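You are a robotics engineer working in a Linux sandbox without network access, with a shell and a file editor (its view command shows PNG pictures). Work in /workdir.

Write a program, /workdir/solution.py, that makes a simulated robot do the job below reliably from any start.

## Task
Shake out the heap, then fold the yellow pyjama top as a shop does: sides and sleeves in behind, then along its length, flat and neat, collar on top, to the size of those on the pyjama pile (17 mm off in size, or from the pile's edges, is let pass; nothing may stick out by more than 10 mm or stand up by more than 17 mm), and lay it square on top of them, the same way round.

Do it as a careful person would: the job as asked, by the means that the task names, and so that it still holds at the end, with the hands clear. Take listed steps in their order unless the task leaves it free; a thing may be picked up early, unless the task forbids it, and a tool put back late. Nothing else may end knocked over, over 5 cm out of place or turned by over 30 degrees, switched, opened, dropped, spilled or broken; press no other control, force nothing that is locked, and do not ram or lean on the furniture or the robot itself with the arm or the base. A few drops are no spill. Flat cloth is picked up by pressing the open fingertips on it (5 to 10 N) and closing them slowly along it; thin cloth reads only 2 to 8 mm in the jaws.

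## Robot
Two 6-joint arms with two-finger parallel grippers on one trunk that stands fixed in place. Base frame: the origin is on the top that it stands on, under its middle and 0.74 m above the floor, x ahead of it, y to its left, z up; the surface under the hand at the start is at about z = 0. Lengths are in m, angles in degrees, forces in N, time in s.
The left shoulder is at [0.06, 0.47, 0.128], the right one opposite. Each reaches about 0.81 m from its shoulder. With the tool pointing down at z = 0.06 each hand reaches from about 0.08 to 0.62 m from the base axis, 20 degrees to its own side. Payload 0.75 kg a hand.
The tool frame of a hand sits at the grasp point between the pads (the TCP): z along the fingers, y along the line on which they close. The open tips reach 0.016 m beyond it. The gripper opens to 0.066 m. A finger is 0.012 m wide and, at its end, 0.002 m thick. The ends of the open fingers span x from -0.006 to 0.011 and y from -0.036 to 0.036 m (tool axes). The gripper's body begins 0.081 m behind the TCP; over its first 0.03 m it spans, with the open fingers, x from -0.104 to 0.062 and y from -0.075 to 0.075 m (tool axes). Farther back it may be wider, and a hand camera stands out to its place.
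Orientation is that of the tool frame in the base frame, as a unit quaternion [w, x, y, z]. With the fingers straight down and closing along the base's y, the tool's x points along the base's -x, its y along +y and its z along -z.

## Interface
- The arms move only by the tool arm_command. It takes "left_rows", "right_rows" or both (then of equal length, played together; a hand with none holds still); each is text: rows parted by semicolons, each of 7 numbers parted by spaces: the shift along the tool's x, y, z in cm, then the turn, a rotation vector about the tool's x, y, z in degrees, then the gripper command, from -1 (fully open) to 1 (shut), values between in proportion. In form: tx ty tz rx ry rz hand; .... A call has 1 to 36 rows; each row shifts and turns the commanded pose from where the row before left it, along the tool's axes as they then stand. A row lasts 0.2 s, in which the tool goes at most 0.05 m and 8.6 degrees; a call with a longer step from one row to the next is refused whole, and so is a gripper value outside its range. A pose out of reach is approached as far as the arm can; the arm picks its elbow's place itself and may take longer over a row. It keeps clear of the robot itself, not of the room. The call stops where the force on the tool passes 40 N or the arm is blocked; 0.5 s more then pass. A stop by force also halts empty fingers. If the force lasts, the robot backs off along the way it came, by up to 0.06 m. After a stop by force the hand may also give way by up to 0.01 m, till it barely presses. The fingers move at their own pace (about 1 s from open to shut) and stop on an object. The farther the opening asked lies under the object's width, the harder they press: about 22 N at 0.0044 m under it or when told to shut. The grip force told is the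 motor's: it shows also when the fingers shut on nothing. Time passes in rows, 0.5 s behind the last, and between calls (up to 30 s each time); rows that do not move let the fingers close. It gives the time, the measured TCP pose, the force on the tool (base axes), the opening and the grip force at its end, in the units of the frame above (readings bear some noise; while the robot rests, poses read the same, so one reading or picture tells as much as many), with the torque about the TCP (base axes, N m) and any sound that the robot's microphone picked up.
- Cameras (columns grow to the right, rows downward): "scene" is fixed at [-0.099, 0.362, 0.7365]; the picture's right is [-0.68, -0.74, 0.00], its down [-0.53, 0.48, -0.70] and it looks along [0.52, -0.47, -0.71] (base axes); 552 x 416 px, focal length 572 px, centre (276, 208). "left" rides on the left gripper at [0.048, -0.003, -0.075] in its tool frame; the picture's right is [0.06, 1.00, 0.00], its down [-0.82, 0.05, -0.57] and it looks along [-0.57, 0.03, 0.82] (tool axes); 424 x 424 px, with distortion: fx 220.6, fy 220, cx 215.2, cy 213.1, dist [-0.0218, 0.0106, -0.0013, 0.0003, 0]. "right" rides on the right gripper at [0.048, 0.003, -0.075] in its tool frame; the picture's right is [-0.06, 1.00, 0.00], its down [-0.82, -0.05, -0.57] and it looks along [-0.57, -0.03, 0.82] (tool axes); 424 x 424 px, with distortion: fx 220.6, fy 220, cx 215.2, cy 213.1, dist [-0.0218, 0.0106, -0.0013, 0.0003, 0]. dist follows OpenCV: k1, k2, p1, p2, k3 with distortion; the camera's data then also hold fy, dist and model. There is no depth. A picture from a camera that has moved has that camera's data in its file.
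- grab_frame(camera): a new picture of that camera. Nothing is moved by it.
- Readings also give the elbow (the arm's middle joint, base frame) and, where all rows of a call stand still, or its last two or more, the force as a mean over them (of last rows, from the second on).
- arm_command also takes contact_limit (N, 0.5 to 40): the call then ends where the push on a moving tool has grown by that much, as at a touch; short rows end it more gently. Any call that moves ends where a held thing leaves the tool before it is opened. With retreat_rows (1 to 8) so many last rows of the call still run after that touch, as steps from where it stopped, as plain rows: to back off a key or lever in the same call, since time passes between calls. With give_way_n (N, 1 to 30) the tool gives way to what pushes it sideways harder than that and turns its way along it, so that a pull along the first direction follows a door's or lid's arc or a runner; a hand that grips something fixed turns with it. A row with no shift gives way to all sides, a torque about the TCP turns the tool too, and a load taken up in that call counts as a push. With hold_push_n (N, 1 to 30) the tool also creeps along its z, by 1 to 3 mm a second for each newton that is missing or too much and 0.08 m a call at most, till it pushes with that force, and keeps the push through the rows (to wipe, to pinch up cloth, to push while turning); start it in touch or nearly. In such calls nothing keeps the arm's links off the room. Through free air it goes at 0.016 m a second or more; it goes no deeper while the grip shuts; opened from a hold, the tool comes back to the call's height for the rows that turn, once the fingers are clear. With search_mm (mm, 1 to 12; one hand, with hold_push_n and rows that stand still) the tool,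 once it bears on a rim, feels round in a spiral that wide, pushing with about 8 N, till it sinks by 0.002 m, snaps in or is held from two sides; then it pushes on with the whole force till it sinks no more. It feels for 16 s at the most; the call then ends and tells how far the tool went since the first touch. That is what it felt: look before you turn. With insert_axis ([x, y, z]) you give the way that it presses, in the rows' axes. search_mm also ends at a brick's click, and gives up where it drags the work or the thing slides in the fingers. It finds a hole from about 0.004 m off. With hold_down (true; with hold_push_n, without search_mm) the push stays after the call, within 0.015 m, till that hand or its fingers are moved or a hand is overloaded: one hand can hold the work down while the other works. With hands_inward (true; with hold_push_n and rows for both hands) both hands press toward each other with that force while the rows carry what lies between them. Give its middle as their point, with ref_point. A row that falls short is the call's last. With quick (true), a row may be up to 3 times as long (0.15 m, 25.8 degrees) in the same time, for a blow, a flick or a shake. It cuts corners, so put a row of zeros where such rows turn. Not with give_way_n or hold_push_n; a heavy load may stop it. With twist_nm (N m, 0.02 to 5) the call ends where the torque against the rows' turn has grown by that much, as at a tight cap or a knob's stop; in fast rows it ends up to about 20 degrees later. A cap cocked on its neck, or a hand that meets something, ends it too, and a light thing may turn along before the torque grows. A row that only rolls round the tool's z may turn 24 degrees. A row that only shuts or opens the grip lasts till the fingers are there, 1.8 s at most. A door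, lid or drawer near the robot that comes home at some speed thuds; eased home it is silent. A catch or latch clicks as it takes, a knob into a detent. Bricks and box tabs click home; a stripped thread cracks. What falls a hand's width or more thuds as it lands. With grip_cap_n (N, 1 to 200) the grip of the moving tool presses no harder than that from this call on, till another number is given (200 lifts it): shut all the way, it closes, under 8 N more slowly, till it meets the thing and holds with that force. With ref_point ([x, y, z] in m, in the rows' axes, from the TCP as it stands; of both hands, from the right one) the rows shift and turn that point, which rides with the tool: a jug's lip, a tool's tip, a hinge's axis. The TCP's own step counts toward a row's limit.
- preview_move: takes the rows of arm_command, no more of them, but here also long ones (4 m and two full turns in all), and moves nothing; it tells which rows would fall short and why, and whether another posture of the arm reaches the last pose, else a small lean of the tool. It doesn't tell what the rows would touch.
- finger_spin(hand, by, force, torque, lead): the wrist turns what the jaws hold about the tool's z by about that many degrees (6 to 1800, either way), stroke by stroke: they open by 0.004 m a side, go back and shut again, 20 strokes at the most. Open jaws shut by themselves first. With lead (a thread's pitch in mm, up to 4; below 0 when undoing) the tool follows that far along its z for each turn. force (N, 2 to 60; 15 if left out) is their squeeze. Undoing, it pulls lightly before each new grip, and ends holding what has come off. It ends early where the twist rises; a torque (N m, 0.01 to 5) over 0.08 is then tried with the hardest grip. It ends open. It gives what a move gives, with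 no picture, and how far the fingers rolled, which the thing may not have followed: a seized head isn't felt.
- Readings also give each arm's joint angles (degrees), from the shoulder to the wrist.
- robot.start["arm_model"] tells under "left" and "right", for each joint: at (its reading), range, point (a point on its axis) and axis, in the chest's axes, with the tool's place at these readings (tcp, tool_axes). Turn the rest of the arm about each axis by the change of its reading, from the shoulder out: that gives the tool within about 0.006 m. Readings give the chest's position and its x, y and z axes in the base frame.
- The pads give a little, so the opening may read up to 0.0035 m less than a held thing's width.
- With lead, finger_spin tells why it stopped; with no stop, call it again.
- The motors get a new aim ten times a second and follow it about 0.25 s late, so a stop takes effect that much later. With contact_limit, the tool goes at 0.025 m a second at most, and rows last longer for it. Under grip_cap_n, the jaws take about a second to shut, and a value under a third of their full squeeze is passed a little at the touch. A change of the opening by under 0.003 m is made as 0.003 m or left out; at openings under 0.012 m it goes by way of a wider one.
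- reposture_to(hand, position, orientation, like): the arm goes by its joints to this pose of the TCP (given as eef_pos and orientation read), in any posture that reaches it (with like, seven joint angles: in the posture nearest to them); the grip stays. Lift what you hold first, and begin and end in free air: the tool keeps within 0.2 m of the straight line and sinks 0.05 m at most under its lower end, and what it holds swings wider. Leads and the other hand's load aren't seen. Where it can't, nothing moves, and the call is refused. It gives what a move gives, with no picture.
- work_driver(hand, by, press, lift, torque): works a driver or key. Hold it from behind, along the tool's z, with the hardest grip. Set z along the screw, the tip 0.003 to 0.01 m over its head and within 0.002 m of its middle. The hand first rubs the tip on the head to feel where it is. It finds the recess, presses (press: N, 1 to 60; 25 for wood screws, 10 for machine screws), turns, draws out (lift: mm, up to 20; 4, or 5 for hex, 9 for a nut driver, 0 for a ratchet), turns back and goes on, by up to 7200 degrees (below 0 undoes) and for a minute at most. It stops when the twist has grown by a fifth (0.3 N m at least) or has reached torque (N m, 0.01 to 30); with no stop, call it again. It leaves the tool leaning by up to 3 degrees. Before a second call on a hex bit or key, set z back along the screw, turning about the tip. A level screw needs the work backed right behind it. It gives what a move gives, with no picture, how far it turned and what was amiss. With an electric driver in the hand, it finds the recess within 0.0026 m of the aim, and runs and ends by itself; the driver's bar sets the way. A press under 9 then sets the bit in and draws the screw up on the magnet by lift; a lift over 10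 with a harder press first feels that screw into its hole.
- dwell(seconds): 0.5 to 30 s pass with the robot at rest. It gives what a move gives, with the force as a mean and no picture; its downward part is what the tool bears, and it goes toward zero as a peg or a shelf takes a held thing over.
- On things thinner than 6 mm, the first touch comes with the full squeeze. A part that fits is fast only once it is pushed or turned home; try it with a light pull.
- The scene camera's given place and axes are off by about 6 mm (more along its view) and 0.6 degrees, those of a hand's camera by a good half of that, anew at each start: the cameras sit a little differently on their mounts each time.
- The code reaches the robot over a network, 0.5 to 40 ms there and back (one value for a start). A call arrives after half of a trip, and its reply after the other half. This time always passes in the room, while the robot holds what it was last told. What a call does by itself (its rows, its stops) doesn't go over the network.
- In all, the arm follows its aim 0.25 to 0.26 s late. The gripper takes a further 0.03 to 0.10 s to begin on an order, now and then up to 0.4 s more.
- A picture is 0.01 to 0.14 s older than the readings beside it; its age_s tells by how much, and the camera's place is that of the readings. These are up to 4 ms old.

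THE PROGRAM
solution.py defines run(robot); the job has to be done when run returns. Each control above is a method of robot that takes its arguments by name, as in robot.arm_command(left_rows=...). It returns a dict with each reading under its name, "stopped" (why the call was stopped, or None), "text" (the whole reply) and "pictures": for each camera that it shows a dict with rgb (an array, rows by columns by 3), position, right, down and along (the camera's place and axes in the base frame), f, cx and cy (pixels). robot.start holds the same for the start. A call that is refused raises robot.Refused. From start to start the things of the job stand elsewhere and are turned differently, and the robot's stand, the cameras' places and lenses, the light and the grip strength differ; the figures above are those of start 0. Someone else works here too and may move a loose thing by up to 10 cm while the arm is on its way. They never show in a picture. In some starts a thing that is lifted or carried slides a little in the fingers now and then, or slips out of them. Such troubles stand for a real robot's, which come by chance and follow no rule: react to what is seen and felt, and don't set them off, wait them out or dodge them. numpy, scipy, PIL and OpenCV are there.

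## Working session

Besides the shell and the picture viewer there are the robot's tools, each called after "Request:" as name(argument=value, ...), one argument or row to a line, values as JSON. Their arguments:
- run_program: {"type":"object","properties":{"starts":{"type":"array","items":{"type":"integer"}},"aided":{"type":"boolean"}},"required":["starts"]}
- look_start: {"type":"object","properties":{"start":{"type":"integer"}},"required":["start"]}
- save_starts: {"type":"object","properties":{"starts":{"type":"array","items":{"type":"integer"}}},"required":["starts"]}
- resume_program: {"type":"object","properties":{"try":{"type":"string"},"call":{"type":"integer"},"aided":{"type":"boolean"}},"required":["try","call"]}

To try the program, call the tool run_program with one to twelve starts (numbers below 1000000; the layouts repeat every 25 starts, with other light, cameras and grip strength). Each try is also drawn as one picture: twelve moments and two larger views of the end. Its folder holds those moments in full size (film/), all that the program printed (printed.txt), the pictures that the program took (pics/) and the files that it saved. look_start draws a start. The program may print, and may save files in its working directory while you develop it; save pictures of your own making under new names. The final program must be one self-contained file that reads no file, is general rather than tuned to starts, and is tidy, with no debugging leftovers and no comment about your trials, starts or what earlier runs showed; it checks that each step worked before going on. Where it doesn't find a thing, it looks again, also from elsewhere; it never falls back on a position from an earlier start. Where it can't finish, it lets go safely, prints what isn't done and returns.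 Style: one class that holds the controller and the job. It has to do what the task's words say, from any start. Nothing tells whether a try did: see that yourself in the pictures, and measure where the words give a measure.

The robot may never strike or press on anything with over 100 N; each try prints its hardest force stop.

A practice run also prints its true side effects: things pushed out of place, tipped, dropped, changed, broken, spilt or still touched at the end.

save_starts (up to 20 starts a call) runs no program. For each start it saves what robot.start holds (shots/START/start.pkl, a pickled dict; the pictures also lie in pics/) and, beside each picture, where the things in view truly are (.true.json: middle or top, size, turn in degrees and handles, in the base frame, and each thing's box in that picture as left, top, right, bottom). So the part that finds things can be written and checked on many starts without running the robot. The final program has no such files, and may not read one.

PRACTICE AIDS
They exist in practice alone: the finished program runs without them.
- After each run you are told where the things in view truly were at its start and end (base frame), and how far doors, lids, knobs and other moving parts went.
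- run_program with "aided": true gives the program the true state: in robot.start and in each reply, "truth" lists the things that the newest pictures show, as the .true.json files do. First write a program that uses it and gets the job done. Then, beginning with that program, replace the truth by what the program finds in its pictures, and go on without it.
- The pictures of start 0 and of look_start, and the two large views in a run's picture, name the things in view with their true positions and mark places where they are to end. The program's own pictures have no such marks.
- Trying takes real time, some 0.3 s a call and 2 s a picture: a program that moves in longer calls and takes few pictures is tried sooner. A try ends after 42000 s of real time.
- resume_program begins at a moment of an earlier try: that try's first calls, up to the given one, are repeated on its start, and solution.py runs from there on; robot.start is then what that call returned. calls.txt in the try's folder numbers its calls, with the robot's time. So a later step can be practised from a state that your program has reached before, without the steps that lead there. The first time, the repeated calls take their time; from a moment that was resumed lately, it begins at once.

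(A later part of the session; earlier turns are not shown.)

```bash
cd /workdir/dev; cat job.py | sed -n 1,330p
```

```text
class Job:
    """Drives the two arms and their cameras through the job."""

    def __init__(self, robot):
        self.robot, self.reply = robot, robot.start
        self.errors = {camera: np.zeros(12) for camera in HANDS + ("scene",)}
        self.sent = {hand: self.reading(hand) for hand in HANDS}
        self.opening = {hand: FULL_OPENING for hand in HANDS}
        self.pressed = set()  # Hands whose aim has shifted by pressing or by being held back.
        self.cloth = None  # The top as last seen, until it is touched.
        self.free_end = 0.0  # The heading toward the end of the top that the hands did not hold last.
        self.home = self.pile = None  # Where the pile belongs, and where it is.
        self.excess = 0.0  # How much wider than meant this top tends to come out.
        self.undone, self.deadline = "shaking out the heap", time.time() + PATIENCE

    # ---- Arms. Plans are made in true poses; the arms are told, and read, poses that carry their joints' errors.

    def reading(self, hand):
        return vec(*self.reply[hand + "_eef_pos"]), Rotation.from_quat(np.roll(self.reply[hand + "_orientation"], -1)).as_matrix()

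    def with_errors(self, hand, pose, sign):
        return forward_kinematics(hand, inverse_kinematics(hand, *pose) + sign * np.degrees(self.errors[hand][:6]))[:2]

    def aim(self, hand):
        """The true pose that the hand was last sent to."""
        return self.with_errors(hand, self.sent[hand], 1)

    def tips(self, hand):
        """Where the fingertips truly are."""
        p, R = self.with_errors(hand, self.reading(hand), 1)
        return p + TIP * R[:, 2]

    def here(self, hand):
        """The fingertips' place and the axes that the hand was last sent to."""
        p, R = self.aim(hand)
        return p + TIP * R[:, 2], R

    def gap(self, hand):
        return self.reply[hand + "_finger_gap"]

    def send(self, paths, **options):
        """Plays a list of true poses with openings per hand; returns why it was stopped, if it was."""
        reach = 3 if options.get("quick") else 1
        rows, ends = {hand: [] for hand in paths}, {hand: [] for hand in paths}
        last = {hand: self.sent[hand] for hand in paths}
        for steps in zip(*paths.values()):
            goals = {hand: self.with_errors(hand, step[:2], -1) for hand, step in zip(paths, steps)}
            parts = max(rows_between(last[hand], goals[hand], 0.0495 * reach, 8.5 * reach) for hand in paths)
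            for hand, step in zip(paths, steps):
                for p, R in [between(last[hand], goals[hand], k / parts) for k in range(1, parts + 1)]:
                    q, S = last[hand]
                    numbers = (*(100 * (p - q) @ S), *np.degrees(rotvec(S.T @ R)), 1 - 2 * step[2] / FULL_OPENING)
                    rows[hand].append(" ".join(f"{number:.4f}" for number in numbers))
                    ends[hand].append(((p, R), step[2]))
                    last[hand] = p, R
        for first in range(0, max(map(len, rows.values())), 36):
            self.reply = self.robot.arm_command(**{hand + "_rows": "; ".join(rows[hand][first:first + 36]) for hand in paths}, **options)
            for hand in paths:
                self.sent[hand], self.opening[hand] = ends[hand][first:first + 36][-1]
                if astray(self.reading(hand)[0], self.sent[hand][0]):
                    self.sent[hand] = self.reading(hand)
                    self.pressed.add(hand)
            if self.reply["stopped"]:
                self.sent.update({hand: self.reading(hand) for hand in paths})
                return self.reply["stopped"]
        return None

    def route(self, legs, start=None):
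        """Poses, row by row, along straight legs; raises where an arm cannot follow or the hands come too near.

        A leg maps hands to (fingertip position, axes, opening), and may hold a "pace" (m a row) and a least number of "rows".
        """
        hands = [hand for hand in HANDS if any(hand in leg for leg in legs)]
        now = {hand: (start or {}).get(hand) or (*self.aim(hand), self.opening[hand]) for hand in HANDS}
        paths = {hand: [] for hand in hands}
        for leg in legs:
            goals = dict(now)
            rolls = {hand: inverse_kinematics(hand, *now[hand][:2])[5] for hand in hands}
            for lean in range(0, 45, 4):
                for hand in set(hands) & set(leg):
                    tips, R, opening = leg[hand]
                    goals[hand] = (*reaching(hand, tips, turn(along(-90 * SIDE[hand] - 90), lean) @ R, rolls[hand]), opening)
                if clearance(goals["left"][:2], goals["right"][:2]) > 0.03:
                    break
            count = max(leg.get("rows", 1), *(rows_between(now[hand], goals[hand], leg.get("pace", 0.047), 8.2 * max(1, leg.get("pace", 0) / 0.05))
                                              for hand in hands))
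            for hand in hands:
                for k in range(1, count + 1):
                    p, R = between(now[hand], goals[hand], k / count)
                    R = leant_into_reach(hand, p, R, 0.2, rolls[hand])
                    rolls[hand] = inverse_kinematics(hand, p, R)[5]
                    paths[hand].append((p, R, goals[hand][2]))
            now = goals
        if not self.apart(paths):
            raise RuntimeError("the hands would meet")
        return paths

    def apart(self, paths):
        """Whether the hands keep clear of each other, or else come no nearer than they are."""
        count, least = max(map(len, paths.values())), np.clip(clearance(*map(self.aim, HANDS)) - 0.003, 0.0, 0.015)
        left, right = (paths.get(hand) or [self.aim(hand)] * count for hand in HANDS)
        return all(np.linalg.norm(a[0] - b[0]) > 0.45 or clearance(a[:2], b[:2]) > least for a, b in zip(left, right))

    def move(self, *legs, **options):
        return self.send(self.route(legs), **options)

    def swing(self, goals, parted=False):
        """Takes empty hands through free air, by their joints, to (TCP, axes, opening)."""
        ends = {hand: (inverse_kinematics(hand, *self.aim(hand)), inverse_kinematics(hand, *goal[:2])) for hand, goal in goals.items()}

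        def poses(hand, count):
            return [forward_kinematics(hand, off_the_wall(hand, q))[:2] for q in np.linspace(*ends[hand], count + 1)]

        count = max(1, *(math.ceil(1.05 * sum(rows_between(a, b, 0.00495, 0.85) for a, b in zip(way, way[1:])) / 10)
                         for way in (poses(hand, 4) for hand in goals)))
        paths = {hand: [(*pose, goals[hand][2]) for pose in poses(hand, count)[1:]] for hand in goals}
        if len(paths) == 2 and not self.apart(paths):
            first = next((hand for hand in HANDS if self.apart({hand: paths[hand]})), None)
            if first:
                self.swing({first: goals[first]})
                return self.swing({OTHER[first]: goals[OTHER[first]]})
            if parted:
                raise RuntimeError("the hands would meet")
            away = 0.07 * unit(self.here("left")[0] - self.here("right")[0])
            self.move({hand: (self.here(hand)[0] + SIDE[hand] * away + 0.05 * UP, self.here(hand)[1], self.opening[hand]) for hand in HANDS})
            return self.swing(goals, parted=True)
        if self.send(paths):
            raise RuntimeError("a hand was held up on its way")
        for hand in goals:
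            if hand in self.pressed or np.linalg.norm(self.reading(hand)[0] - self.sent[hand][0]) > 0.02:
                self.settle(hand)

    # ---- Cameras.

    def take(self, camera):
        picture = dict(self.robot.grab_frame(camera=camera)["pictures"][camera], camera=camera)
        picture["position"], picture["axes"] = vec(*picture["position"]), camera_axes(picture)
        if camera in HANDS:
            picture["joints"] = vec(*self.reply[camera + "_joint angles"])[[0, 1, 3, 4, 5, 6]] * JOINT_SIGN[camera]
        return picture

    def placed(self, picture):
        picture["place"], picture["view"] = corrected_camera(picture, self.errors[picture["camera"]])
        picture["layers"] = colour_layers(picture)
        return picture

    def view_from(self, views):
        """Pictures from poses (TCP, axes) of one hand or both, at rest, since a picture is older than its readings."""
        self.swing({hand: (*pose, FULL_OPENING) for hand, pose in views.items()})
        self.reply = self.robot.dwell(seconds=0.5)
        return [self.take(hand) for hand in views]

    def park(self, *hands):
        self.swing({hand: (*view_pose(hand, vec(0.33, 0.33 * SIDE[hand], 0.34), vec(0.33, 0.0, 0.0)), FULL_OPENING) for hand in hands})

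    def settle(self, hand):
        """Restates the hand's aim outright, as pressing shifts it by an amount that is not told."""
        p, R = self.sent[hand]
        orientation = np.roll(Rotation.from_matrix(R).as_quat(), 1).tolist()
        with contextlib.suppress(self.robot.Refused):
            self.reply = self.robot.reposture_to(hand=hand, position=p.tolist(), orientation=orientation,
                                                 like=list(self.reply[hand + "_joint angles"]))
            self.pressed.discard(hand)

    def take_bearings(self):
        """Looks at the table from many sides, and finds the errors of the joints from what the pictures have in common."""
        pictures = []
        for rounds in range(3):
            for hand in HANDS:
                self.park(*HANDS)
                for pose in bearing_views(hand, rounds):
                    pictures += self.view_from({hand: pose})
                pictures.append(self.take("scene"))
            self.errors, support = calibrate(pictures)
            if min(support[hand] for hand in HANDS) > 500:
                return [self.placed(picture) for picture in pictures if picture["camera"] in HANDS]
        raise RuntimeError("the cameras show too little to take their bearings from")

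    def survey(self, centre, radius=0.25):
        """Pictures of the table round a centre, by both hands."""
        pictures, height = [], min(0.38, 0.05 + 1.3 * radius)
        for ahead, across in ((-1, -0.3), (0, 0.3), (1, 0.0)):
            pictures += self.view_from({
                hand: view_pose(hand, vec(centre[0] - 0.03 + 0.4 * ahead * radius, centre[1] + (0.09 + 0.32 * radius) * SIDE[hand], height),
                                vec(centre[0] + 0.55 * ahead * radius, centre[1] - across * radius * SIDE[hand], 0.0))
                for hand in HANDS})
        return [self.placed(picture) for picture in pictures]

    def look_down(self, centre, level):
        """Pictures by the right hand from all round a place that is too far for the left."""
        pictures = []
        for ahead, across in ((-0.1, 0.0), (0.0, 0.09), (-0.02, -0.1), (0.05, 0.0)):
            target = vec(centre[0], centre[1], level)
            pictures += self.view_from({"right": view_pose("right", target + (ahead, across, 0.25), target)})
        return [self.placed(picture) for picture in pictures]

    def look(self, centre, radius, height):
        """The top as it lies now, outlined at a height; where it is not all in view, looks from elsewhere too."""
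        pictures = self.survey(centre, radius)
        self.cloth = cloth_in(pictures, height)
        for elsewhere in ((0.35, 0.05), (0.35, -0.2), (0.35, 0.25)):
            if not self.cloth["whole"]:
                pictures += self.survey(elsewhere)
                self.cloth = cloth_in(pictures, height)
        if area(self.cloth["patch"]) < LEAST_AREA:
            raise RuntimeError("the yellow top is not to be seen")
        return self.cloth

    # ---- Taking hold of cloth, carrying it and letting it go.

    def pinch(self, grasps, style=EDGE_PINCH, goals=None, level=0.0, doubt=0.0):
        """Presses the open fingertips on the cloth and closes them along it, and again close by after a miss.

        A grasp is (point of the edge, direction into the cloth), on a surface at `level` or up to `doubt` higher.
        Returns how far from the edge each hand holds.
        """
        grasps = {hand: (edge + (level + doubt) * UP, inward) for hand, (edge, inward) in grasps.items()}
        axes, poses = pinch_axes(grasps, style.depth * style.sweep, style.tilt, goals), {}
        for hand, (edge, inward) in grasps.items():
            closing = axes[hand][:, 1] * np.sign(axes[hand][:, 1] @ inward)
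            inward, sweep = unit(closing * (1, 1, 0)), style.opening / 2 * closing * (1, 1, -1)
            poses[hand] = edge + style.depth * inward - sweep + 0.005 * UP, inward, style.sweep * sweep
        self.swing({hand: (*reaching(hand, poses[hand][0] + 0.12 * UP, R), style.opening) for hand, R in axes.items()})
        cloth, self.cloth = self.cloth, None
        if cloth and not doubt and bared(cloth, [self.placed(self.take(hand)) for hand in grasps]) > 0.002:
            raise RuntimeError("the top has been moved")
        self.move({hand: (poses[hand][0] + 0.025 * UP, R, style.opening) for hand, R in axes.items()})
        if any(astray(self.tips(hand), poses[hand][0] + 0.025 * UP) for hand in axes):
            raise RuntimeError("a hand does not get to the cloth")
        depths = {}
        for hand, R in axes.items():
            centre, inward, sweep = poses[hand]
            for deeper, aside, least in style.tries:
                tips = centre + deeper * inward + aside * np.cross(UP, inward)
                self.move({hand: (tips + 0.016 * UP, R, style.opening)}, {"rows": 2, hand: (tips, R, style.opening)})
                self.press_and_close(hand, sweep, doubt)
                if least <= self.gap(hand) < 0.02:
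                    depths[hand] = style.depth + deeper
                    break
                place, opening = self.here(hand)[0], self.gap(hand) + 0.02
                self.move({hand: (place, R, opening)}, {hand: (place + 0.02 * UP, R, opening)})
            else:
                raise RuntimeError("the fingers get no hold on the cloth")
        return depths

    def press_and_close(self, hand, shift, doubt):
        (p, R), opening = self.aim(hand), self.opening[hand]
        count = max(6, round(opening / 0.0075))
        path = [(p, R, opening)] * (5 + round(doubt / 0.004))
        path += [(p + min(k, count) / count * shift, R, opening * max(0, 1 - (k - 1) / count)) for k in range(1, count + 3)]
        self.pressed.add(hand)
        if self.send({hand: path}, hold_push_n=PRESS, insert_axis=(-R[2]).round(4).tolist()):
            self.send({hand: [(*self.aim(hand), 0.0)]})
        else:
            p, R = self.sent[hand]
            self.sent[hand] = vec(p[0], p[1], self.reading(hand)[0][2] - 0.005), R

    def holds(self, hand):
        return self.opening[hand] < 0.01 and self.gap(hand) > 0.0006

    def carry(self, *legs, **options):
        paths = self.route(legs)
        if self.send(paths, **options) or not all(map(self.holds, paths)):
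            raise RuntimeError("the cloth has slipped or caught")

    def shifted(self, shift, hands=HANDS):
        """A leg that moves shut hands alike."""
        return {"rows": 2, **{hand: (self.here(hand)[0] + shift, self.here(hand)[1], 0.0) for hand in hands}}

    def let_go(self, aways, opening=0.035, rise=0.04):
        """Opens the fingers and draws them away and up."""
        now = {hand: self.here(hand) for hand in aways}
        self.move({hand: (p, R, opening) for hand, (p, R) in now.items()},
                  {"rows": 2, "pace": 0.02, **{hand: (p + aways[hand] + rise * UP, R, opening) for hand, (p, R) in now.items()}},
                  {hand: (p + aways[hand] + 0.12 * UP, R, opening) for hand, (p, R) in now.items()})

    def put_down(self):
        """Lowers whatever the hands still hold, trailing it if it hangs, and takes them up, open."""
        holding = [hand for hand in HANDS if self.holds(hand)]
        for hand in HANDS:
            if hand not in holding and (self.opening[hand] < 0.01 or self.here(hand)[0][2] < 0.1):
                with contextlib.suppress(RuntimeError):
                    self.let_go({hand: 0.03 * SIDE[hand] * along(90)})
                    self.park(hand)
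        if holding:
            middle = np.mean([self.here(hand)[0] for hand in holding], 0)
            if middle[2] > 0.2:
                middle[:2], shift = (0.5 if middle[0] < 0.35 else 0.2, 0.07), -middle
            else:
                shift = -middle
            middle[2] = min(middle[2], 0.025 + self.level_at(middle))
            with contextlib.suppress(RuntimeError):
                self.move(self.shifted(middle + shift, holding))
            self.send({hand: [(*self.aim(hand), 0.035)] for hand in holding})
            with contextlib.suppress(RuntimeError):
                self.let_go({hand: 0.0 for hand in holding})
            self.put_down()

    def persist(self, look, act):
        """Looks, and acts on what is seen; after a miss or a slip lets go and does both again."""
        for last in (False, False, True):
            seen = look()
            try:
                act(seen)
                return seen
            except RuntimeError as trouble:
                if last:
                    raise
                print(f"While {self.undone}, {trouble}.")
                self.put_down()

    def pair(self, centre, span, axes, facing=0.0, **more):
        """A leg that takes the shut hands to either side of a point, turned together to face a heading."""
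        return {**more, **{hand: (vec(*centre) + SIDE[hand] * span / 2 * along(facing + 90), turn(UP, facing) @ axes[hand], 0.0)
                           for hand in HANDS}}

    def take_end(self, end, left_side, half, goal, facing_there=0.0):
        """Pinches a square end with both hands, the left one on the given side of it, so that they can take it to a goal.

        Returns the hands' axes as for facing straight ahead, the heading they face, and how deep they hold.
        """
        facing = wrapped(end["heading"] + 90 - 90 * left_side)
        depths = self.pinch({hand: (spot(end, 0.0, left_side * SIDE[hand] * half), along(end["heading"])) for hand in HANDS},
                            goals={hand: (vec(*goal[:2], 0) + SIDE[hand] * half * along(facing_there + 90), facing_there - facing)
                                   for hand in HANDS})
        return {hand: turn(UP, -facing) @ self.here(hand)[1] for hand in HANDS}, facing, depths

    def hang(self, centre, span, axes, facing):
        """Lifts the cloth until it hangs free, and turns it to face straight ahead."""
        turning = ((1, 0.0, 0.14), (0.7, 0.03, 0.26), (0.35, 0.05, 0.36)) if abs(facing) > 45 else ()
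```

```bash
cd /workdir/dev; sed -n 330,800p job.py | cut -c1-200 | head -c 29500
```

```text
        turning = ((1, 0.0, 0.14), (0.7, 0.03, 0.26), (0.35, 0.05, 0.36)) if abs(facing) > 45 else ()
        self.carry(self.shifted(0.05 * UP), *(self.pair((0.34, y, z), span, axes, share * facing) for share, y, z in turning),
                   self.pair(centre, span, axes))

    def shake(self, centre, span, axes):
        self.carry(*(self.pair(centre + ahead * along(0), span, axes, pace=0.15) for ahead in (0.06, -0.06, 0.06, -0.06, 0.0)), quick=True)

    # ---- The pile. Only the right arm reaches it where it belongs, so it is slid to the middle for the laying on, and back.

    def level_at(self, point, margin=0.02):
        """The height of what lies under a point or within a margin of it: the pile or the table."""
        over = self.pile and np.all(np.abs(seen_from(self.pile, point)) < vec(self.pile["length"], self.pile["width"]) / 2 + margin)
        return PILE_TOP if over else 0.0

    def find_pile(self, expected):
        """Looks at the pile from close by; where it is not as expected, searches within the right arm's reach."""
        places = [vec(x, y, 0) for y in (-0.38, -0.12) for x in (0.25, 0.45)]
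        for place in ([expected["middle"]] if expected else []) + places:
            for _ in range(2):
                pile = pile_in(self.look_down(place, PILE_TOP))
                if pile is None:
                    break
                if pile["fit"] > 0.75 and np.linalg.norm(pile["middle"] - place) < 0.06:
                    return pile
                place = pile["middle"]
        raise RuntimeError("the pile is not to be seen")

    def find_stack(self, expected):
        """The pile's pose, going by the yellow top that lies on it."""
        for place in (expected["middle"], (expected["middle"] + self.home["middle"]) / 2, vec(0.35, -0.2, 0)):
            patch = cloth_in(self.look_down(place, PILE_TOP), PILE_TOP + 0.014)["patch"]
            end = area(patch) > 0.03 and square_end(patch, expected["width"], 0.15, expected["heading"])
            if end:
                return dict(expected, middle=spot(end, end["length"] / 2, 0), heading=end["heading"])
        raise RuntimeError("the top is not to be seen on the pile")

    def slide(self, goal):
        """Slides the pile along an arc toward a goal pose, with two open fingertips against its side."""
        way, planned = possible_way(self.pile, goal)
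        for hand, poses in planned:
            self.park(*HANDS)
            (start, first), back = poses[0], unit(poses[-2][0] - poses[-1][0])
            self.swing({hand: (*reaching(hand, start + 0.14 * UP, first), FULL_OPENING)})
            stopped = (self.move({hand: (start + 0.02 * UP, first, FULL_OPENING)}, {"rows": 2, hand: (start, first, FULL_OPENING)})
                       or self.move(*({"pace": 0.014, hand: (p, R, FULL_OPENING)} for p, R in poses[1:])))
            place, R = self.here(hand)
            self.move({hand: (place + 0.025 * back + 0.01 * UP, R, FULL_OPENING)}, {hand: (place + 0.03 * back + 0.14 * UP, R, FULL_OPENING)})
            if stopped:
                break
        self.pile = slid(self.pile, way)

    def bring_pile(self, goal, find):
        """Slides the pile to a goal pose, again where it is seen to have fallen short."""
        for _ in range(3):
            if near(self.pile, goal):
                return
            self.slide(goal)
            self.pile = find(self.pile)
        if not near(self.pile, goal):
            raise RuntimeError("the pile does not slide as it should")

    # ---- Shaking out and laying flat.

    def see_heap(self, earlier):
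        cloth = cloth_in(earlier, 0.02)
        patch = self.look(centre_of(cloth["patch"]) if cloth["whole"] else (0.33, 0.0), 0.25, 0.02)["patch"]
        pictures = self.survey(centre_of(patch), 0.15)
        sharp, rough = footprint(earlier + pictures, patch), footprint(pictures, patch)
        self.cloth = dict(self.cloth, patch=sharp if area(sharp) > 0.7 * area(rough) else rough, height=0.006)
        return self.cloth["patch"]

    def spread_heap(self, patch):
        """Takes the heap by the cuffs that poke out at its far ends, shakes it out and lays it down."""
        ends = dict(zip(HANDS, sorted(far_ends(patch), key=lambda end: -end[1])))
        inward = {hand: tip_of(patch, end) for hand, end in ends.items()}
        self.pinch({hand: (ends[hand] + 0.018 * inward[hand], np.cross(UP, inward[hand])) for hand in HANDS}, CUFF_PINCH)
        axes = {hand: turn_to(inward[hand], 90) @ self.here(hand)[1] for hand in HANDS}
        self.carry(self.shifted(0.06 * UP))
        y, span = 0.04, 0.43
        try:
            self.carry(self.pair((0.33, y, 0.25), 0.30, axes), self.pair((0.38, y, 0.45), span, axes))
            self.shake(vec(0.38, y, 0.45), span, axes)
            self.carry(*(self.pair((x, y, z), span, axes) for x, z in ((0.58, 0.38), (0.55, 0.31), (0.21, 0.02))))
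            self.let_go({hand: 0.03 * SIDE[hand] * along(90) for hand in HANDS})
        except RuntimeError:
            self.put_down()

    def see_tangle(self):
        """The top however it lies, on the table or on the pile."""
        centre = centre_of(self.look((0.36, 0.0), 0.25, 0.008)["patch"])
        if self.level_at(centre, 0.04):
            self.park("left")
            close = cloth_in(self.look_down((centre + self.pile["middle"]) / 2, PILE_TOP), PILE_TOP + 0.012)
            if area(close["patch"]) > LEAST_AREA:
                self.cloth = close
        return self.cloth["patch"]

    def fetch(self, patch):
        """Takes the top, wherever it lies, by one end with one hand, shakes it and trails it over the open table."""
        end = extreme(patch, self.free_end + 25.0)
        inward, hand = tip_of(patch, end, 0.06), "left" if np.linalg.norm(end - SHOULDER["left"]) < 0.74 else "right"
        lowest, highest = (self.level_at(end + 0.03 * inward, margin) for margin in (-0.01, 0.04))
        self.free_end += 100.0
        self.park(*HANDS)
        self.pinch({hand: (end, inward)}, TOP_LAYER_PINCH, level=lowest, doubt=highest - lowest + 0.02)
        self.free_end, (place, R), top = 0.0, self.here(hand), vec(0.44, 0.12 + 0.1 * SIDE[hand], 0.48)
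        self.carry(self.shifted(0.06 * UP, [hand]), {hand: ((place + top) / 2 + 0.08 * UP, R, 0.0)}, {hand: (top, R, 0.0)})
        self.carry(*({"pace": 0.15, hand: (top + ahead * along(0), R, 0.0)} for ahead in (0.06, -0.06, 0.06, -0.06, 0.0)), quick=True)
        self.carry(*({"pace": 0.04, hand: (p, R, 0.0)} for p in (top + (0.1, 0, -0.08), vec(0.2, 0.12, 0.02))))
        self.let_go({hand: -0.025 * along(0)})
        self.check_clear(self.see_tangle())

    def check_clear(self, patch):
        if any(self.level_at(point, 0.01) for point in outline(patch)[::10]):
            raise RuntimeError("the top lies against the pile")

    def shake_open(self, patch, heading):
        """Takes the top by its two corners toward a heading; stretches and shakes it, and lays it so that its other end falls open."""
        self.check_clear(patch)
        ends = min((dict(zip(HANDS, order)) for order in itertools.permutations(corners_toward(patch, heading))),
                   key=lambda ends: max(np.linalg.norm(ends[hand] - SHOULDER[hand]) for hand in HANDS))
        apart = ends["left"] - ends["right"]
        facing, span = wrapped(heading_of(apart) - 90), np.clip(np.linalg.norm(apart) - 0.03, 0.12, 0.42)
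        self.pinch({hand: (end, tip_of(patch, end)) for hand, end in ends.items()}, LOOSE_PINCH,
                   {hand: (vec(0.3, 0.1 + SIDE[hand] * span / 2, 0), -facing) for hand in HANDS}, doubt=0.02)
        axes = {hand: upright(turn(UP, -facing) @ self.here(hand)[1]) for hand in HANDS}
        centre = vec(0.4, 0.08, 0.46)
        self.hang(centre, span, axes, facing)
        self.shake(centre, span, axes)
        if span < BODY_WIDTH - 0.03:
            self.move(self.pair(centre, BODY_WIDTH - 0.02, axes), contact_limit=9)
            span = np.linalg.norm(self.tips("left") - self.tips("right")) - 0.01
            self.shake(centre, span, axes)
        self.carry(*(self.pair((x, 0.09, z), span, axes, pace=0.04) for x, z in ((0.56, 0.42), (0.55, 0.36), (0.2, 0.02))))
        self.let_go({hand: -0.025 * along(0) for hand in HANDS})
        self.free_end = 0.0

    def lay_by_hem(self, top, left_side, hem_far):
        """Hangs the top from its hem, shakes it and lays it along the table, clear of the pile."""
        half, y = top["width"] / 2 - 0.016, np.clip(self.home["outline"][:, 1].max() + 0.296, 0.045, 0.062 if hem_far else 0.1)
        span, (first, last, way) = 2 * half + 0.012, (0.097, 0.535, 1) if hem_far else (0.62, 0.18, -1)
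        axes, facing, _ = self.take_end(top, left_side, half, (min(first, last), y))
        if abs(facing) > 45:
            axes = {hand: upright(axes[hand]) for hand in HANDS}
        centre = vec(0.3 if hem_far else 0.45, y, 0.47)
        self.hang(centre, span, axes, facing)
        self.shake(centre, span, axes)
        self.carry(self.pair((first, y, 0.45), span, axes, rows=7), self.pair((first, y, 0.45), span, axes, rows=3),
                   self.pair((first + way * 0.03, y, 0.4), span, axes, rows=2),
                   self.pair((last - way * 0.03, y, 0.035), span, axes, pace=0.04), self.pair((last, y, 0.008), span, axes, rows=2))
        self.let_go({hand: 0.025 * way * along(0) for hand in HANDS})
        self.free_end = 180.0 if hem_far else 0.0

    def lay_across(self, top, left_side):
        """Puts the hem down a quarter turn round, where each hand can take the corner that the other had."""
        half = top["width"] / 2 - 0.016
        axes, facing, _ = self.take_end(top, left_side, half, (0.34, 0.1), -90.0)
        axes, span = {hand: upright(axes[hand]) for hand in HANDS}, 2 * half + 0.012
        turning = ((0.08, 0.43, -30), (0.13, 0.44, -60), (0.2, 0.42, -90), (0.17, 0.33, -90), (0.2, 0.19, -90), (0.02, 0.03, -90))
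        self.carry(self.shifted(0.05 * UP), self.pair((0.36, 0.05, 0.36), span, axes, facing),
                   *(self.pair((0.34, y, z), span, axes, heading) for y, z, heading in turning),
                   self.pair((0.34, -0.01, 0.01), span, axes, -90, rows=2))
        self.let_go({hand: 0.025 * along(-90) for hand in HANDS})
        self.free_end = 90.0

    def smooth_sleeve(self, top, side):
        """Holds the body down with one hand and strokes a sleeve outward with the other, which turns back a curled cuff."""
        hand = hand_for(top, side)
        holder, level = OTHER[hand], 0.01 * UP
        start, goal, hold = spot(top, 0.345, 0.115 * side), spot(top, 0.305, 0.27 * side), spot(top, 0.345, -0.085 * side)
        spots, openings = {hand: start, holder: hold}, {hand: 0.03, holder: 0.05}
        axes = pinch_axes({hand: (start, np.cross(UP, goal - start)), holder: (hold, along(top["heading"]))})

        def leg(places, **more):
            return {**more, **{each: (place, axes[each], openings[each]) for each, place in places.items()}}

        self.swing({each: (*reaching(each, spots[each] + 0.13 * UP, axes[each]), openings[each]) for each in HANDS})
        self.move(leg({each: spots[each] + 0.03 * UP for each in HANDS}), leg({holder: hold + 0.005 * UP, hand: start + level}, rows=2))
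        self.pressed.update(HANDS)
        self.send({holder: [(*self.aim(holder), openings[holder])] * 4}, hold_push_n=12, hold_down=True,
                  insert_axis=(-axes[holder][2]).round(4).tolist())
        self.move(leg({hand: 0.35 * start + 0.65 * goal + level}, pace=0.02), leg({hand: goal + 0.02 * UP}, pace=0.01))
        self.move(leg({each: self.here(each)[0] + 0.13 * UP for each in HANDS}))

    def see_top(self, laid):
        """The top by its hem, or None if no hem shows. `laid` tells how it was last put down: "along", "across" or otherwise."""
        cloth, depths = self.look((0.36, 0.05), 0.25, 0.002), {"along": 0.22, "across": 0.07}
        top = square_end(cloth["patch"], BODY_WIDTH, depths.get(laid, 0.14), self.free_end if laid in depths else None)
        if not top or top["fit"] < 0.8 or abs(top["width"] - BODY_WIDTH) > 0.035 or laid == "along" and top["length"] < FLAT_LENGTH - 0.03:
            return None
        if top["fit"] < 0.9:
            middle, width = cross_section(top["local"], 0.03)
            top = dict(top, middle=spot(top, 0.0, middle), width=np.clip(width, top["width"] - 0.06, top["width"]))
        return dict(top, face_up=area(cloth["white"]) > MOON_AREA / (2.5 if top["length"] > FLAT_LENGTH - 0.03 else 1),
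                    curled=[side for side in (1, -1) if (side * top["local"][:, 1]).max() < SLEEVE_REACH])

    def lay_anew(self, top, laid, repeats, misses):
        """Takes the top up and lays it down in the most telling way that the hands can set about; returns how it was laid.

        A way that has been repeated often, or has lately missed, yields to the next.
        """
        patch = self.cloth["patch"]
        free_end = top["heading"] if top else -90.0 if laid == "shaken" and repeats % 3 == 0 else self.free_end
        ways = [("shaken", self.shake_open, patch, heading) for heading in (free_end, free_end - 90.0)] + [("fetched", self.fetch, patch)]
        if top and (laid != "along" or repeats < (4 if top["curled"] else 8)):
            left_side = 1 if laid == "across" or top["face_up"] else -1
            facing = wrapped(top["heading"] + 90 - 90 * left_side)
            if -115 < wrapped(facing + 180) < 60:
                ways.insert(0, ("across", self.lay_across, top, -left_side))
            if abs(facing) < 115:
                ways.insert(0, ("along", self.lay_by_hem, top, left_side, abs(top["heading"]) < 135))
        for way in ways[min(max(0, misses - 1), len(ways) - 1):]:
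            try:
                way[1](*way[2:])
                return way[0]
            except RuntimeError:
                if self.cloth is None or way is ways[-1]:
                    raise

    def lay_flat(self):
        """Lays the top by its hem, one way and the other, until it lies flat, front down, with its collar toward the robot.

        Rucks show in its length, which is judged strictly at first.
        """
        laid, repeats, misses, least = None, 0, 0, FLAT_LENGTH + 0.009
        for _ in range(ROUNDS):
            try:
                top = self.see_top(laid)
                if top and laid == "along" and top["curled"]:
                    for side in top["curled"]:
                        self.smooth_sleeve(top, side)
                    top = self.see_top(laid)
                if top and laid == "along" and ready_to_fold(top):
                    if top["length"] > least:
                        return top
                    least -= 0.005
                if time.time() > self.deadline:
                    break
                before, laid = laid, self.lay_anew(top, laid, repeats, misses)
                repeats, misses = 1 + repeats * (laid == before), 0
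            except RuntimeError as trouble:
                print(f"While {self.undone}, {trouble}.")
                laid, misses = None, misses + 1
                self.put_down()
        raise RuntimeError("the top does not come to lie flat")

    # ---- Folding.

    def fold_point(self, top, side, start, goal, rise, level):
        """Pinches the edge at (length, aside) on one side, and lays that point of the edge at the goal."""
        hand, inward = hand_for(top, side), -side * along(top["heading"] + 90)
        self.park(*HANDS)
        depth = self.pinch({hand: (spot(top, start[0], side * start[1]), inward)})[hand]
        place, R = self.here(hand)
        self.carry(*({"pace": 0.035, hand: (p, R, 0.0)} for p in arch(place, spot(top, goal[0], side * (goal[1] + depth), level), rise)))
        self.let_go({hand: 0.02 * inward}, 0.028)

    def see_sides(self, top):
        return seen_from(top, outline(self.look(spot(top, 0.21, 0), 0.22, 0.004)["patch"]))

    def fold_sides(self, top):
        """Folds the sides in over the back, first at the hem and then by the sleeves.

        What wrinkles take from the body's width comes out again later, so the folds are laid closer by that much.
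        """
        width, slack = self.home["width"] - self.excess, np.clip(BODY_WIDTH - top["width"], -0.003, 0.015)
        for side in (1, -1):
            goal = 0.025, width - HEM_ALLOWANCE - (top["width"] + slack) / 2
            self.persist(lambda: self.see_sides(top),
                         lambda local: self.fold_point(top, side, (0.025, breadth(local, side, 0.025)), goal, 0.068, 0.012))
        for side, level in ((1, 0.016), (-1, 0.022)):
            self.persist(lambda: self.see_sides(top),
                         lambda local: self.fold_point(top, side, *sleeve_fold(local, side, width - SIDE_ALLOWANCE - slack), 0.11, level))

    def see_strip(self, top):
        """The top with its sides folded in, and from close by the middle and the width of its hem."""
        strip = square_end(self.look(spot(top, 0.21, 0), 0.2, 0.009)["patch"], self.home["width"], 0.3, top["heading"])
        if not strip or strip["length"] < FLAT_LENGTH - 0.01 or not straight(strip, self.home["width"] - HEM_ALLOWANCE, 0.08):
            raise RuntimeError("the sides have not come to lie straight")
        close = footprint(self.survey(spot(strip, 0.05, 0), 0.12), self.cloth["patch"], 0.009)
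        return dict(strip, hem=cross_section(seen_from(strip, outline(close)), 0.03))

    def fold_length(self, strip):
        """Lays the hem over toward the shoulders, midway between the sides there."""
        lower_half = strip["length"] - self.home["length"] - EXTRA_LENGTH
        (middle, width), there = strip["hem"], cross_section(strip["local"], 2 * lower_half - 0.03)[0]
        half = width / 2 - HEM_INSET
        depths = self.take_end(dict(strip, middle=spot(strip, 0.0, middle)), -1, half, spot(strip, 0.38, 0))[2]
        held = {hand: seen_from(strip, self.tips(hand))[1] - middle - 0.003 * SIDE[hand] for hand in HANDS}
        arches = {hand: arch(self.here(hand)[0], spot(strip, 2 * lower_half - depths[hand] - 0.002, there + held[hand] - 0.004, 0.022), 0.135)
                  for hand in HANDS}
        self.carry(*({"pace": 0.04, **{hand: (p, self.here(hand)[1], 0.0) for hand, p in zip(arches, places)}} for places in zip(*arches.values())))
        self.let_go({hand: 0.01 * along(strip["heading"]) for hand in HANDS}, 0.03)

    def see_pack(self, strip):
        """The folded top by its fold, and how far from that its hem lies."""
        patch = self.look(spot(strip, 0.32, 0), 0.11, 0.014)["patch"]
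        pack = square_end(patch, self.home["width"], 0.17, strip["heading"])
        if not pack or abs(pack["length"] - self.home["length"] - EXTRA_LENGTH + 0.008) > 0.02 or not straight(pack, self.home["width"], 0.06):
            raise RuntimeError("the top has not come to the pile's size")
        meant = FULL_LENGTH - self.home["length"] - EXTRA_LENGTH - 0.006
        hem = np.clip(strip["length"] - pack["length"] - FOLD_ALLOWANCE, meant - 0.004, meant + 0.004)
        return dict(pack, hem=hem, hem_width=strip["hem"][1], outline=outline(patch))

    # ---- Laying it on the pile.

    def lay_on_pile(self, pack):
        """Lifts the folded top by all the layers of its open end, which turns its front up, and lays it on the pile from the fold on."""
        pile, length = self.pile, pack["hem"] - 0.028
        middle, width = cross_section(pack["local"], length + 0.01)
        inner = {hand: min(pack["hem_width"] / 2 - 0.024, width / 2 - CORNER_INSET[hand]) - SIDE[hand] * middle for hand in HANDS}
        skew = {hand: skew_to_clear(pack["local"], -SIDE[hand], length, inner[hand]) for hand in HANDS}
        inward = {hand: along(pack["heading"] + 180 - SIDE[hand] * skew[hand]) for hand in HANDS}
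        grasps = {hand: (spot(pack, length, -SIDE[hand] * inner[hand]) - CORNER_PINCH.depth * inward[hand], inward[hand]) for hand in HANDS}
        self.pinch(grasps, CORNER_PINCH, {hand: (spot(pile, 0.05, 0.075 * SIDE[hand]), pile["heading"] - heading_of(grasps[hand][1]))
                                          for hand in HANDS})
        held = {hand: seen_from(pack, self.tips(hand)) - (0, middle - 0.002) for hand in HANDS}
        axes = {hand: turn(UP, -heading_of(grasps[hand][1])) @ upright(self.here(hand)[1]) for hand in HANDS}
        hang = np.mean([held[hand][0] for hand in HANDS])

        def leg(frame, ahead, high, twist=0.0, **more):
            return {"pace": 0.03, **more, **{hand: (spot(frame, ahead + held[hand][0] - hang, TAUT * SIDE[hand] - held[hand][1], high + SAG[hand]),
                                                    turn(UP, frame["heading"] + SIDE[hand] * twist * skew[hand]) @ axes[hand], 0.0)
                                             for hand in HANDS}}

        lift = {"middle": spot(pack, hang, middle), "heading": pack["heading"] + 180}
        self.carry(self.shifted(0.04 * UP + 0.005 * along(lift["heading"])), leg(lift, 0.25 * hang, 0.65 * hang + 0.02, -0.5),
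                   leg(lift, 0.7 * hang, hang + PILE_TOP + 0.04))
        fold = pack["length"] - SHORTENING - 1.5 * pile["length"]
        landing, last = fold - LANDING, fold + hang
        over = leg(pile, landing - 0.005, PILE_TOP + hang + 0.03)
        self.carry(over, dict(over, rows=3))
        self.carry(leg(pile, landing + 0.005, PILE_TOP + hang - 0.005),
                   *(leg(pile, landing + share * (last - landing), PILE_TOP + LAY_LEVEL + high * hang, share * UNTWIST)
                     for share, high in ((0.55, 0.58), (0.92, 0.12), (1, 0))),
                   leg(pile, last, PILE_TOP + LAY_LEVEL, UNTWIST, rows=2))
        self.let_go({hand: BRUSH * along(pile["heading"] + SIDE[hand] * UNTWIST * skew[hand]) + 2 * SAG[hand] * UP for hand in HANDS},
                    0.032, 0.008)

    def look_over_edges(self, pile):
        """Pictures from right above each edge of the pile, which show truly what overhangs it at whatever height."""
        self.park("left")
        corners = vec(-1, 1, 1, 1, 1, -1, -1, -1).reshape(4, 2) * (pile["length"] / 2, pile["width"] / 2)
        cells, pictures = seen_from(pile, plan_points(0.0)) / np.abs(corners[0]), []
        for a, b in zip(corners, np.roll(corners, 1, axis=0)):
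            edge = np.linspace(spot(pile, *a, PILE_TOP + 0.015), spot(pile, *b, PILE_TOP + 0.015), 9)
            points = np.vstack([edge + 0.02 * along(heading) for heading in (0, 90, 180, 270)])
            picture, = self.view_from({"right": overhead_pose("right", edge.mean(0) + 0.25 * UP, points)})
            picture["trust"] = 1 + 30 * (cells @ np.sign((a + b).round(6)) >= np.abs(cells).max(2)).astype(np.uint8)
            pictures.append(self.placed(picture))
        return pictures

    def see_stack(self):
        """The top on the pile, as seen from the pile's middle; notes where the pile shows that it has shifted."""
        pictures = self.look_over_edges(self.pile)
        bare = largest_patch(plan(pictures, PILE_TOP - 0.002)[0][..., 1] > 0.5)
        if bare.any():
            shift = np.maximum(0.0, overhangs(self.pile, seen_from(self.pile, outline(bare))) - 0.003) @ (1, -1)
            self.pile = dict(self.pile, middle=spot(self.pile, *shift))
        self.cloth = cloth_in(pictures, PILE_TOP + 0.016)
        if area(self.cloth["white"]) < MOON_AREA / 2:
            raise RuntimeError("the top's front does not show")
        local = seen_from(self.pile, outline(self.cloth["patch"]))
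        return {"local": local, "beyond": overhangs(self.pile, local),
                "showing": {hand: showing(picture, self.pile, local, SIDE[hand]) for hand, picture in zip(HANDS, pictures[1::2])}}

    def draw_out(self, laid):
        """Draws the upper half by the shoulders toward the pile's end, which rolls the fold in by less, until both ends lie alike.

        Once they nearly do, it is also drawn aside, over the lower half where that sticks out.
        """
        pile, ahead = self.pile, along(self.pile["heading"])
        tips, (collar, fold) = collar_tips(laid["local"]), laid["beyond"][0]
        short = fold - collar + 0.002
        if -0.014 < short < 0.009:
            short = 0.009 * (fold + collar <= LEAST)
        out = {hand: SIDE[hand] * DRAW_ASIDE * (laid["showing"][hand] > STICKING_OUT and short < 0.02) for hand in HANDS}
        if not mendable(laid) or not any((short, *out.values())):
            return
        forward = (DRAW_SLACK * np.heaviside(short, 0.35) + short / DRAW_GAIN) * ahead
        ways = {hand: forward + (out[hand] + 0.6 * out[OTHER[hand]]) * np.cross(UP, ahead) for hand in HANDS}
        self.park("right")
        self.pinch({hand: (spot(pile, length, np.clip(aside, -0.078, 0.078)), -ahead) for hand, (length, aside) in tips.items()},
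                   TOP_LAYER_PINCH, level=PILE_TOP + 0.006)
        arches = {hand: arch(self.tips(hand), vec(*(self.tips(hand) + ways[hand])[:2], PILE_TOP + 0.016), DRAW_RISE) for hand in HANDS}
        self.carry(*({hand: (p, self.here(hand)[1], 0.0) for hand, p in zip(arches, places)} for places in zip(*arches.values())))
        self.let_go({hand: 0.022 * ahead for hand in HANDS}, 0.03, 0.012)

    def pat(self, length, *asides):
        """Pats the top flat with the open fingertips of both hands."""
        spots = {hand: spot(self.pile, length, aside, PILE_TOP) for hand, aside in zip(HANDS, asides)}
        axes = pinch_axes({hand: (place, along(self.pile["heading"])) for hand, place in spots.items()})
        self.swing({hand: (*reaching(hand, place + 0.1 * UP, axes[hand]), 0.055) for hand, place in spots.items()})
        self.move(*({"rows": 3, **{hand: (place + high * UP, axes[hand], 0.055) for hand, place in spots.items()}}
                    for high in (0.045, 0.013, 0.013, 0.1)))

    def true_up(self):
        """Draws and pats the top on the pile until it lies square with it and is of its size."""
        for _ in range(3):
            laid = self.persist(self.see_stack, self.draw_out)
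            if mendable(laid):
                self.park("right")
                for places in PATS:
                    self.pat(*places)
                laid = self.see_stack()
            fault, (longer, wider) = fault_of(self.pile, laid), laid["beyond"].sum(1)
            print(f"Against the pile, the top's length is {1000 * longer:+.0f} mm and its width {1000 * wider:+.0f} mm.")
            if not fault:
                return
            if not mendable(laid):
                break
        self.excess += np.clip((wider - (LEAST + MOST) / 2) / 2, -0.005, 0.01)
        raise RuntimeError(fault)

    # ---- The job.

    def fold_and_stack(self):
        self.undone = "laying the top flat"
        top = self.lay_flat()
        self.undone = "folding the top"
        self.fold_sides(top)
        strip = self.persist(lambda: self.see_strip(top), self.fold_length)
        pack = self.see_pack(strip)
        self.undone = "laying the top on the pile"
        expected, self.pile = self.pile, self.find_pile(self.pile)
        if not near(self.pile, expected):
            self.home = self.pile
        self.bring_pile(slid(self.pile, way_into_reach(self.pile, pack)), self.find_pile)
        self.persist(lambda: self.see_pack(strip), self.lay_on_pile)
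        self.true_up()

    def start_over(self):
        """Brings the top back to the open table and the pile to its place: the pile first, if the top lies on it."""
        self.undone = "shaking the top out anew"
        self.put_down()
        if all(self.level_at(point, 0.06) for point in outline(self.see_tangle())[::10]):
            with contextlib.suppress(RuntimeError):
                self.bring_pile(self.home, self.find_stack)
            self.free_end = self.pile["heading"]
        self.persist(self.see_tangle, self.fetch)
        self.pile = self.find_pile(self.pile)
        self.bring_pile(self.home, self.find_pile)

    def work(self):
        pictures = self.take_bearings()
        self.home = self.pile = self.find_pile(pile_in(pictures))
        for attempt in range(ATTEMPTS):
            try:
                if attempt:
                    self.start_over()
                else:
                    self.persist(lambda: self.see_heap(pictures), self.spread_heap)
                self.fold_and_stack()
                break
            except RuntimeError as trouble:
                if attempt == ATTEMPTS - 1 or time.time() > self.deadline:
                    raise
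                print(f"While {self.undone}, {trouble}: starting over.")
        self.undone = "sliding the pile back to its place"
        self.bring_pile(self.home, self.find_stack)
        self.park(*HANDS)

    def give_up(self):
        """Lets go of the top, puts the pile back and takes the hands clear, each as far as it can be done."""
        for step in (self.put_down, lambda: self.pile and self.bring_pile(self.home, lambda expected: expected), lambda: self.park(*HANDS)):
            with contextlib.suppress(RuntimeError, self.robot.Refused):
                step()
```

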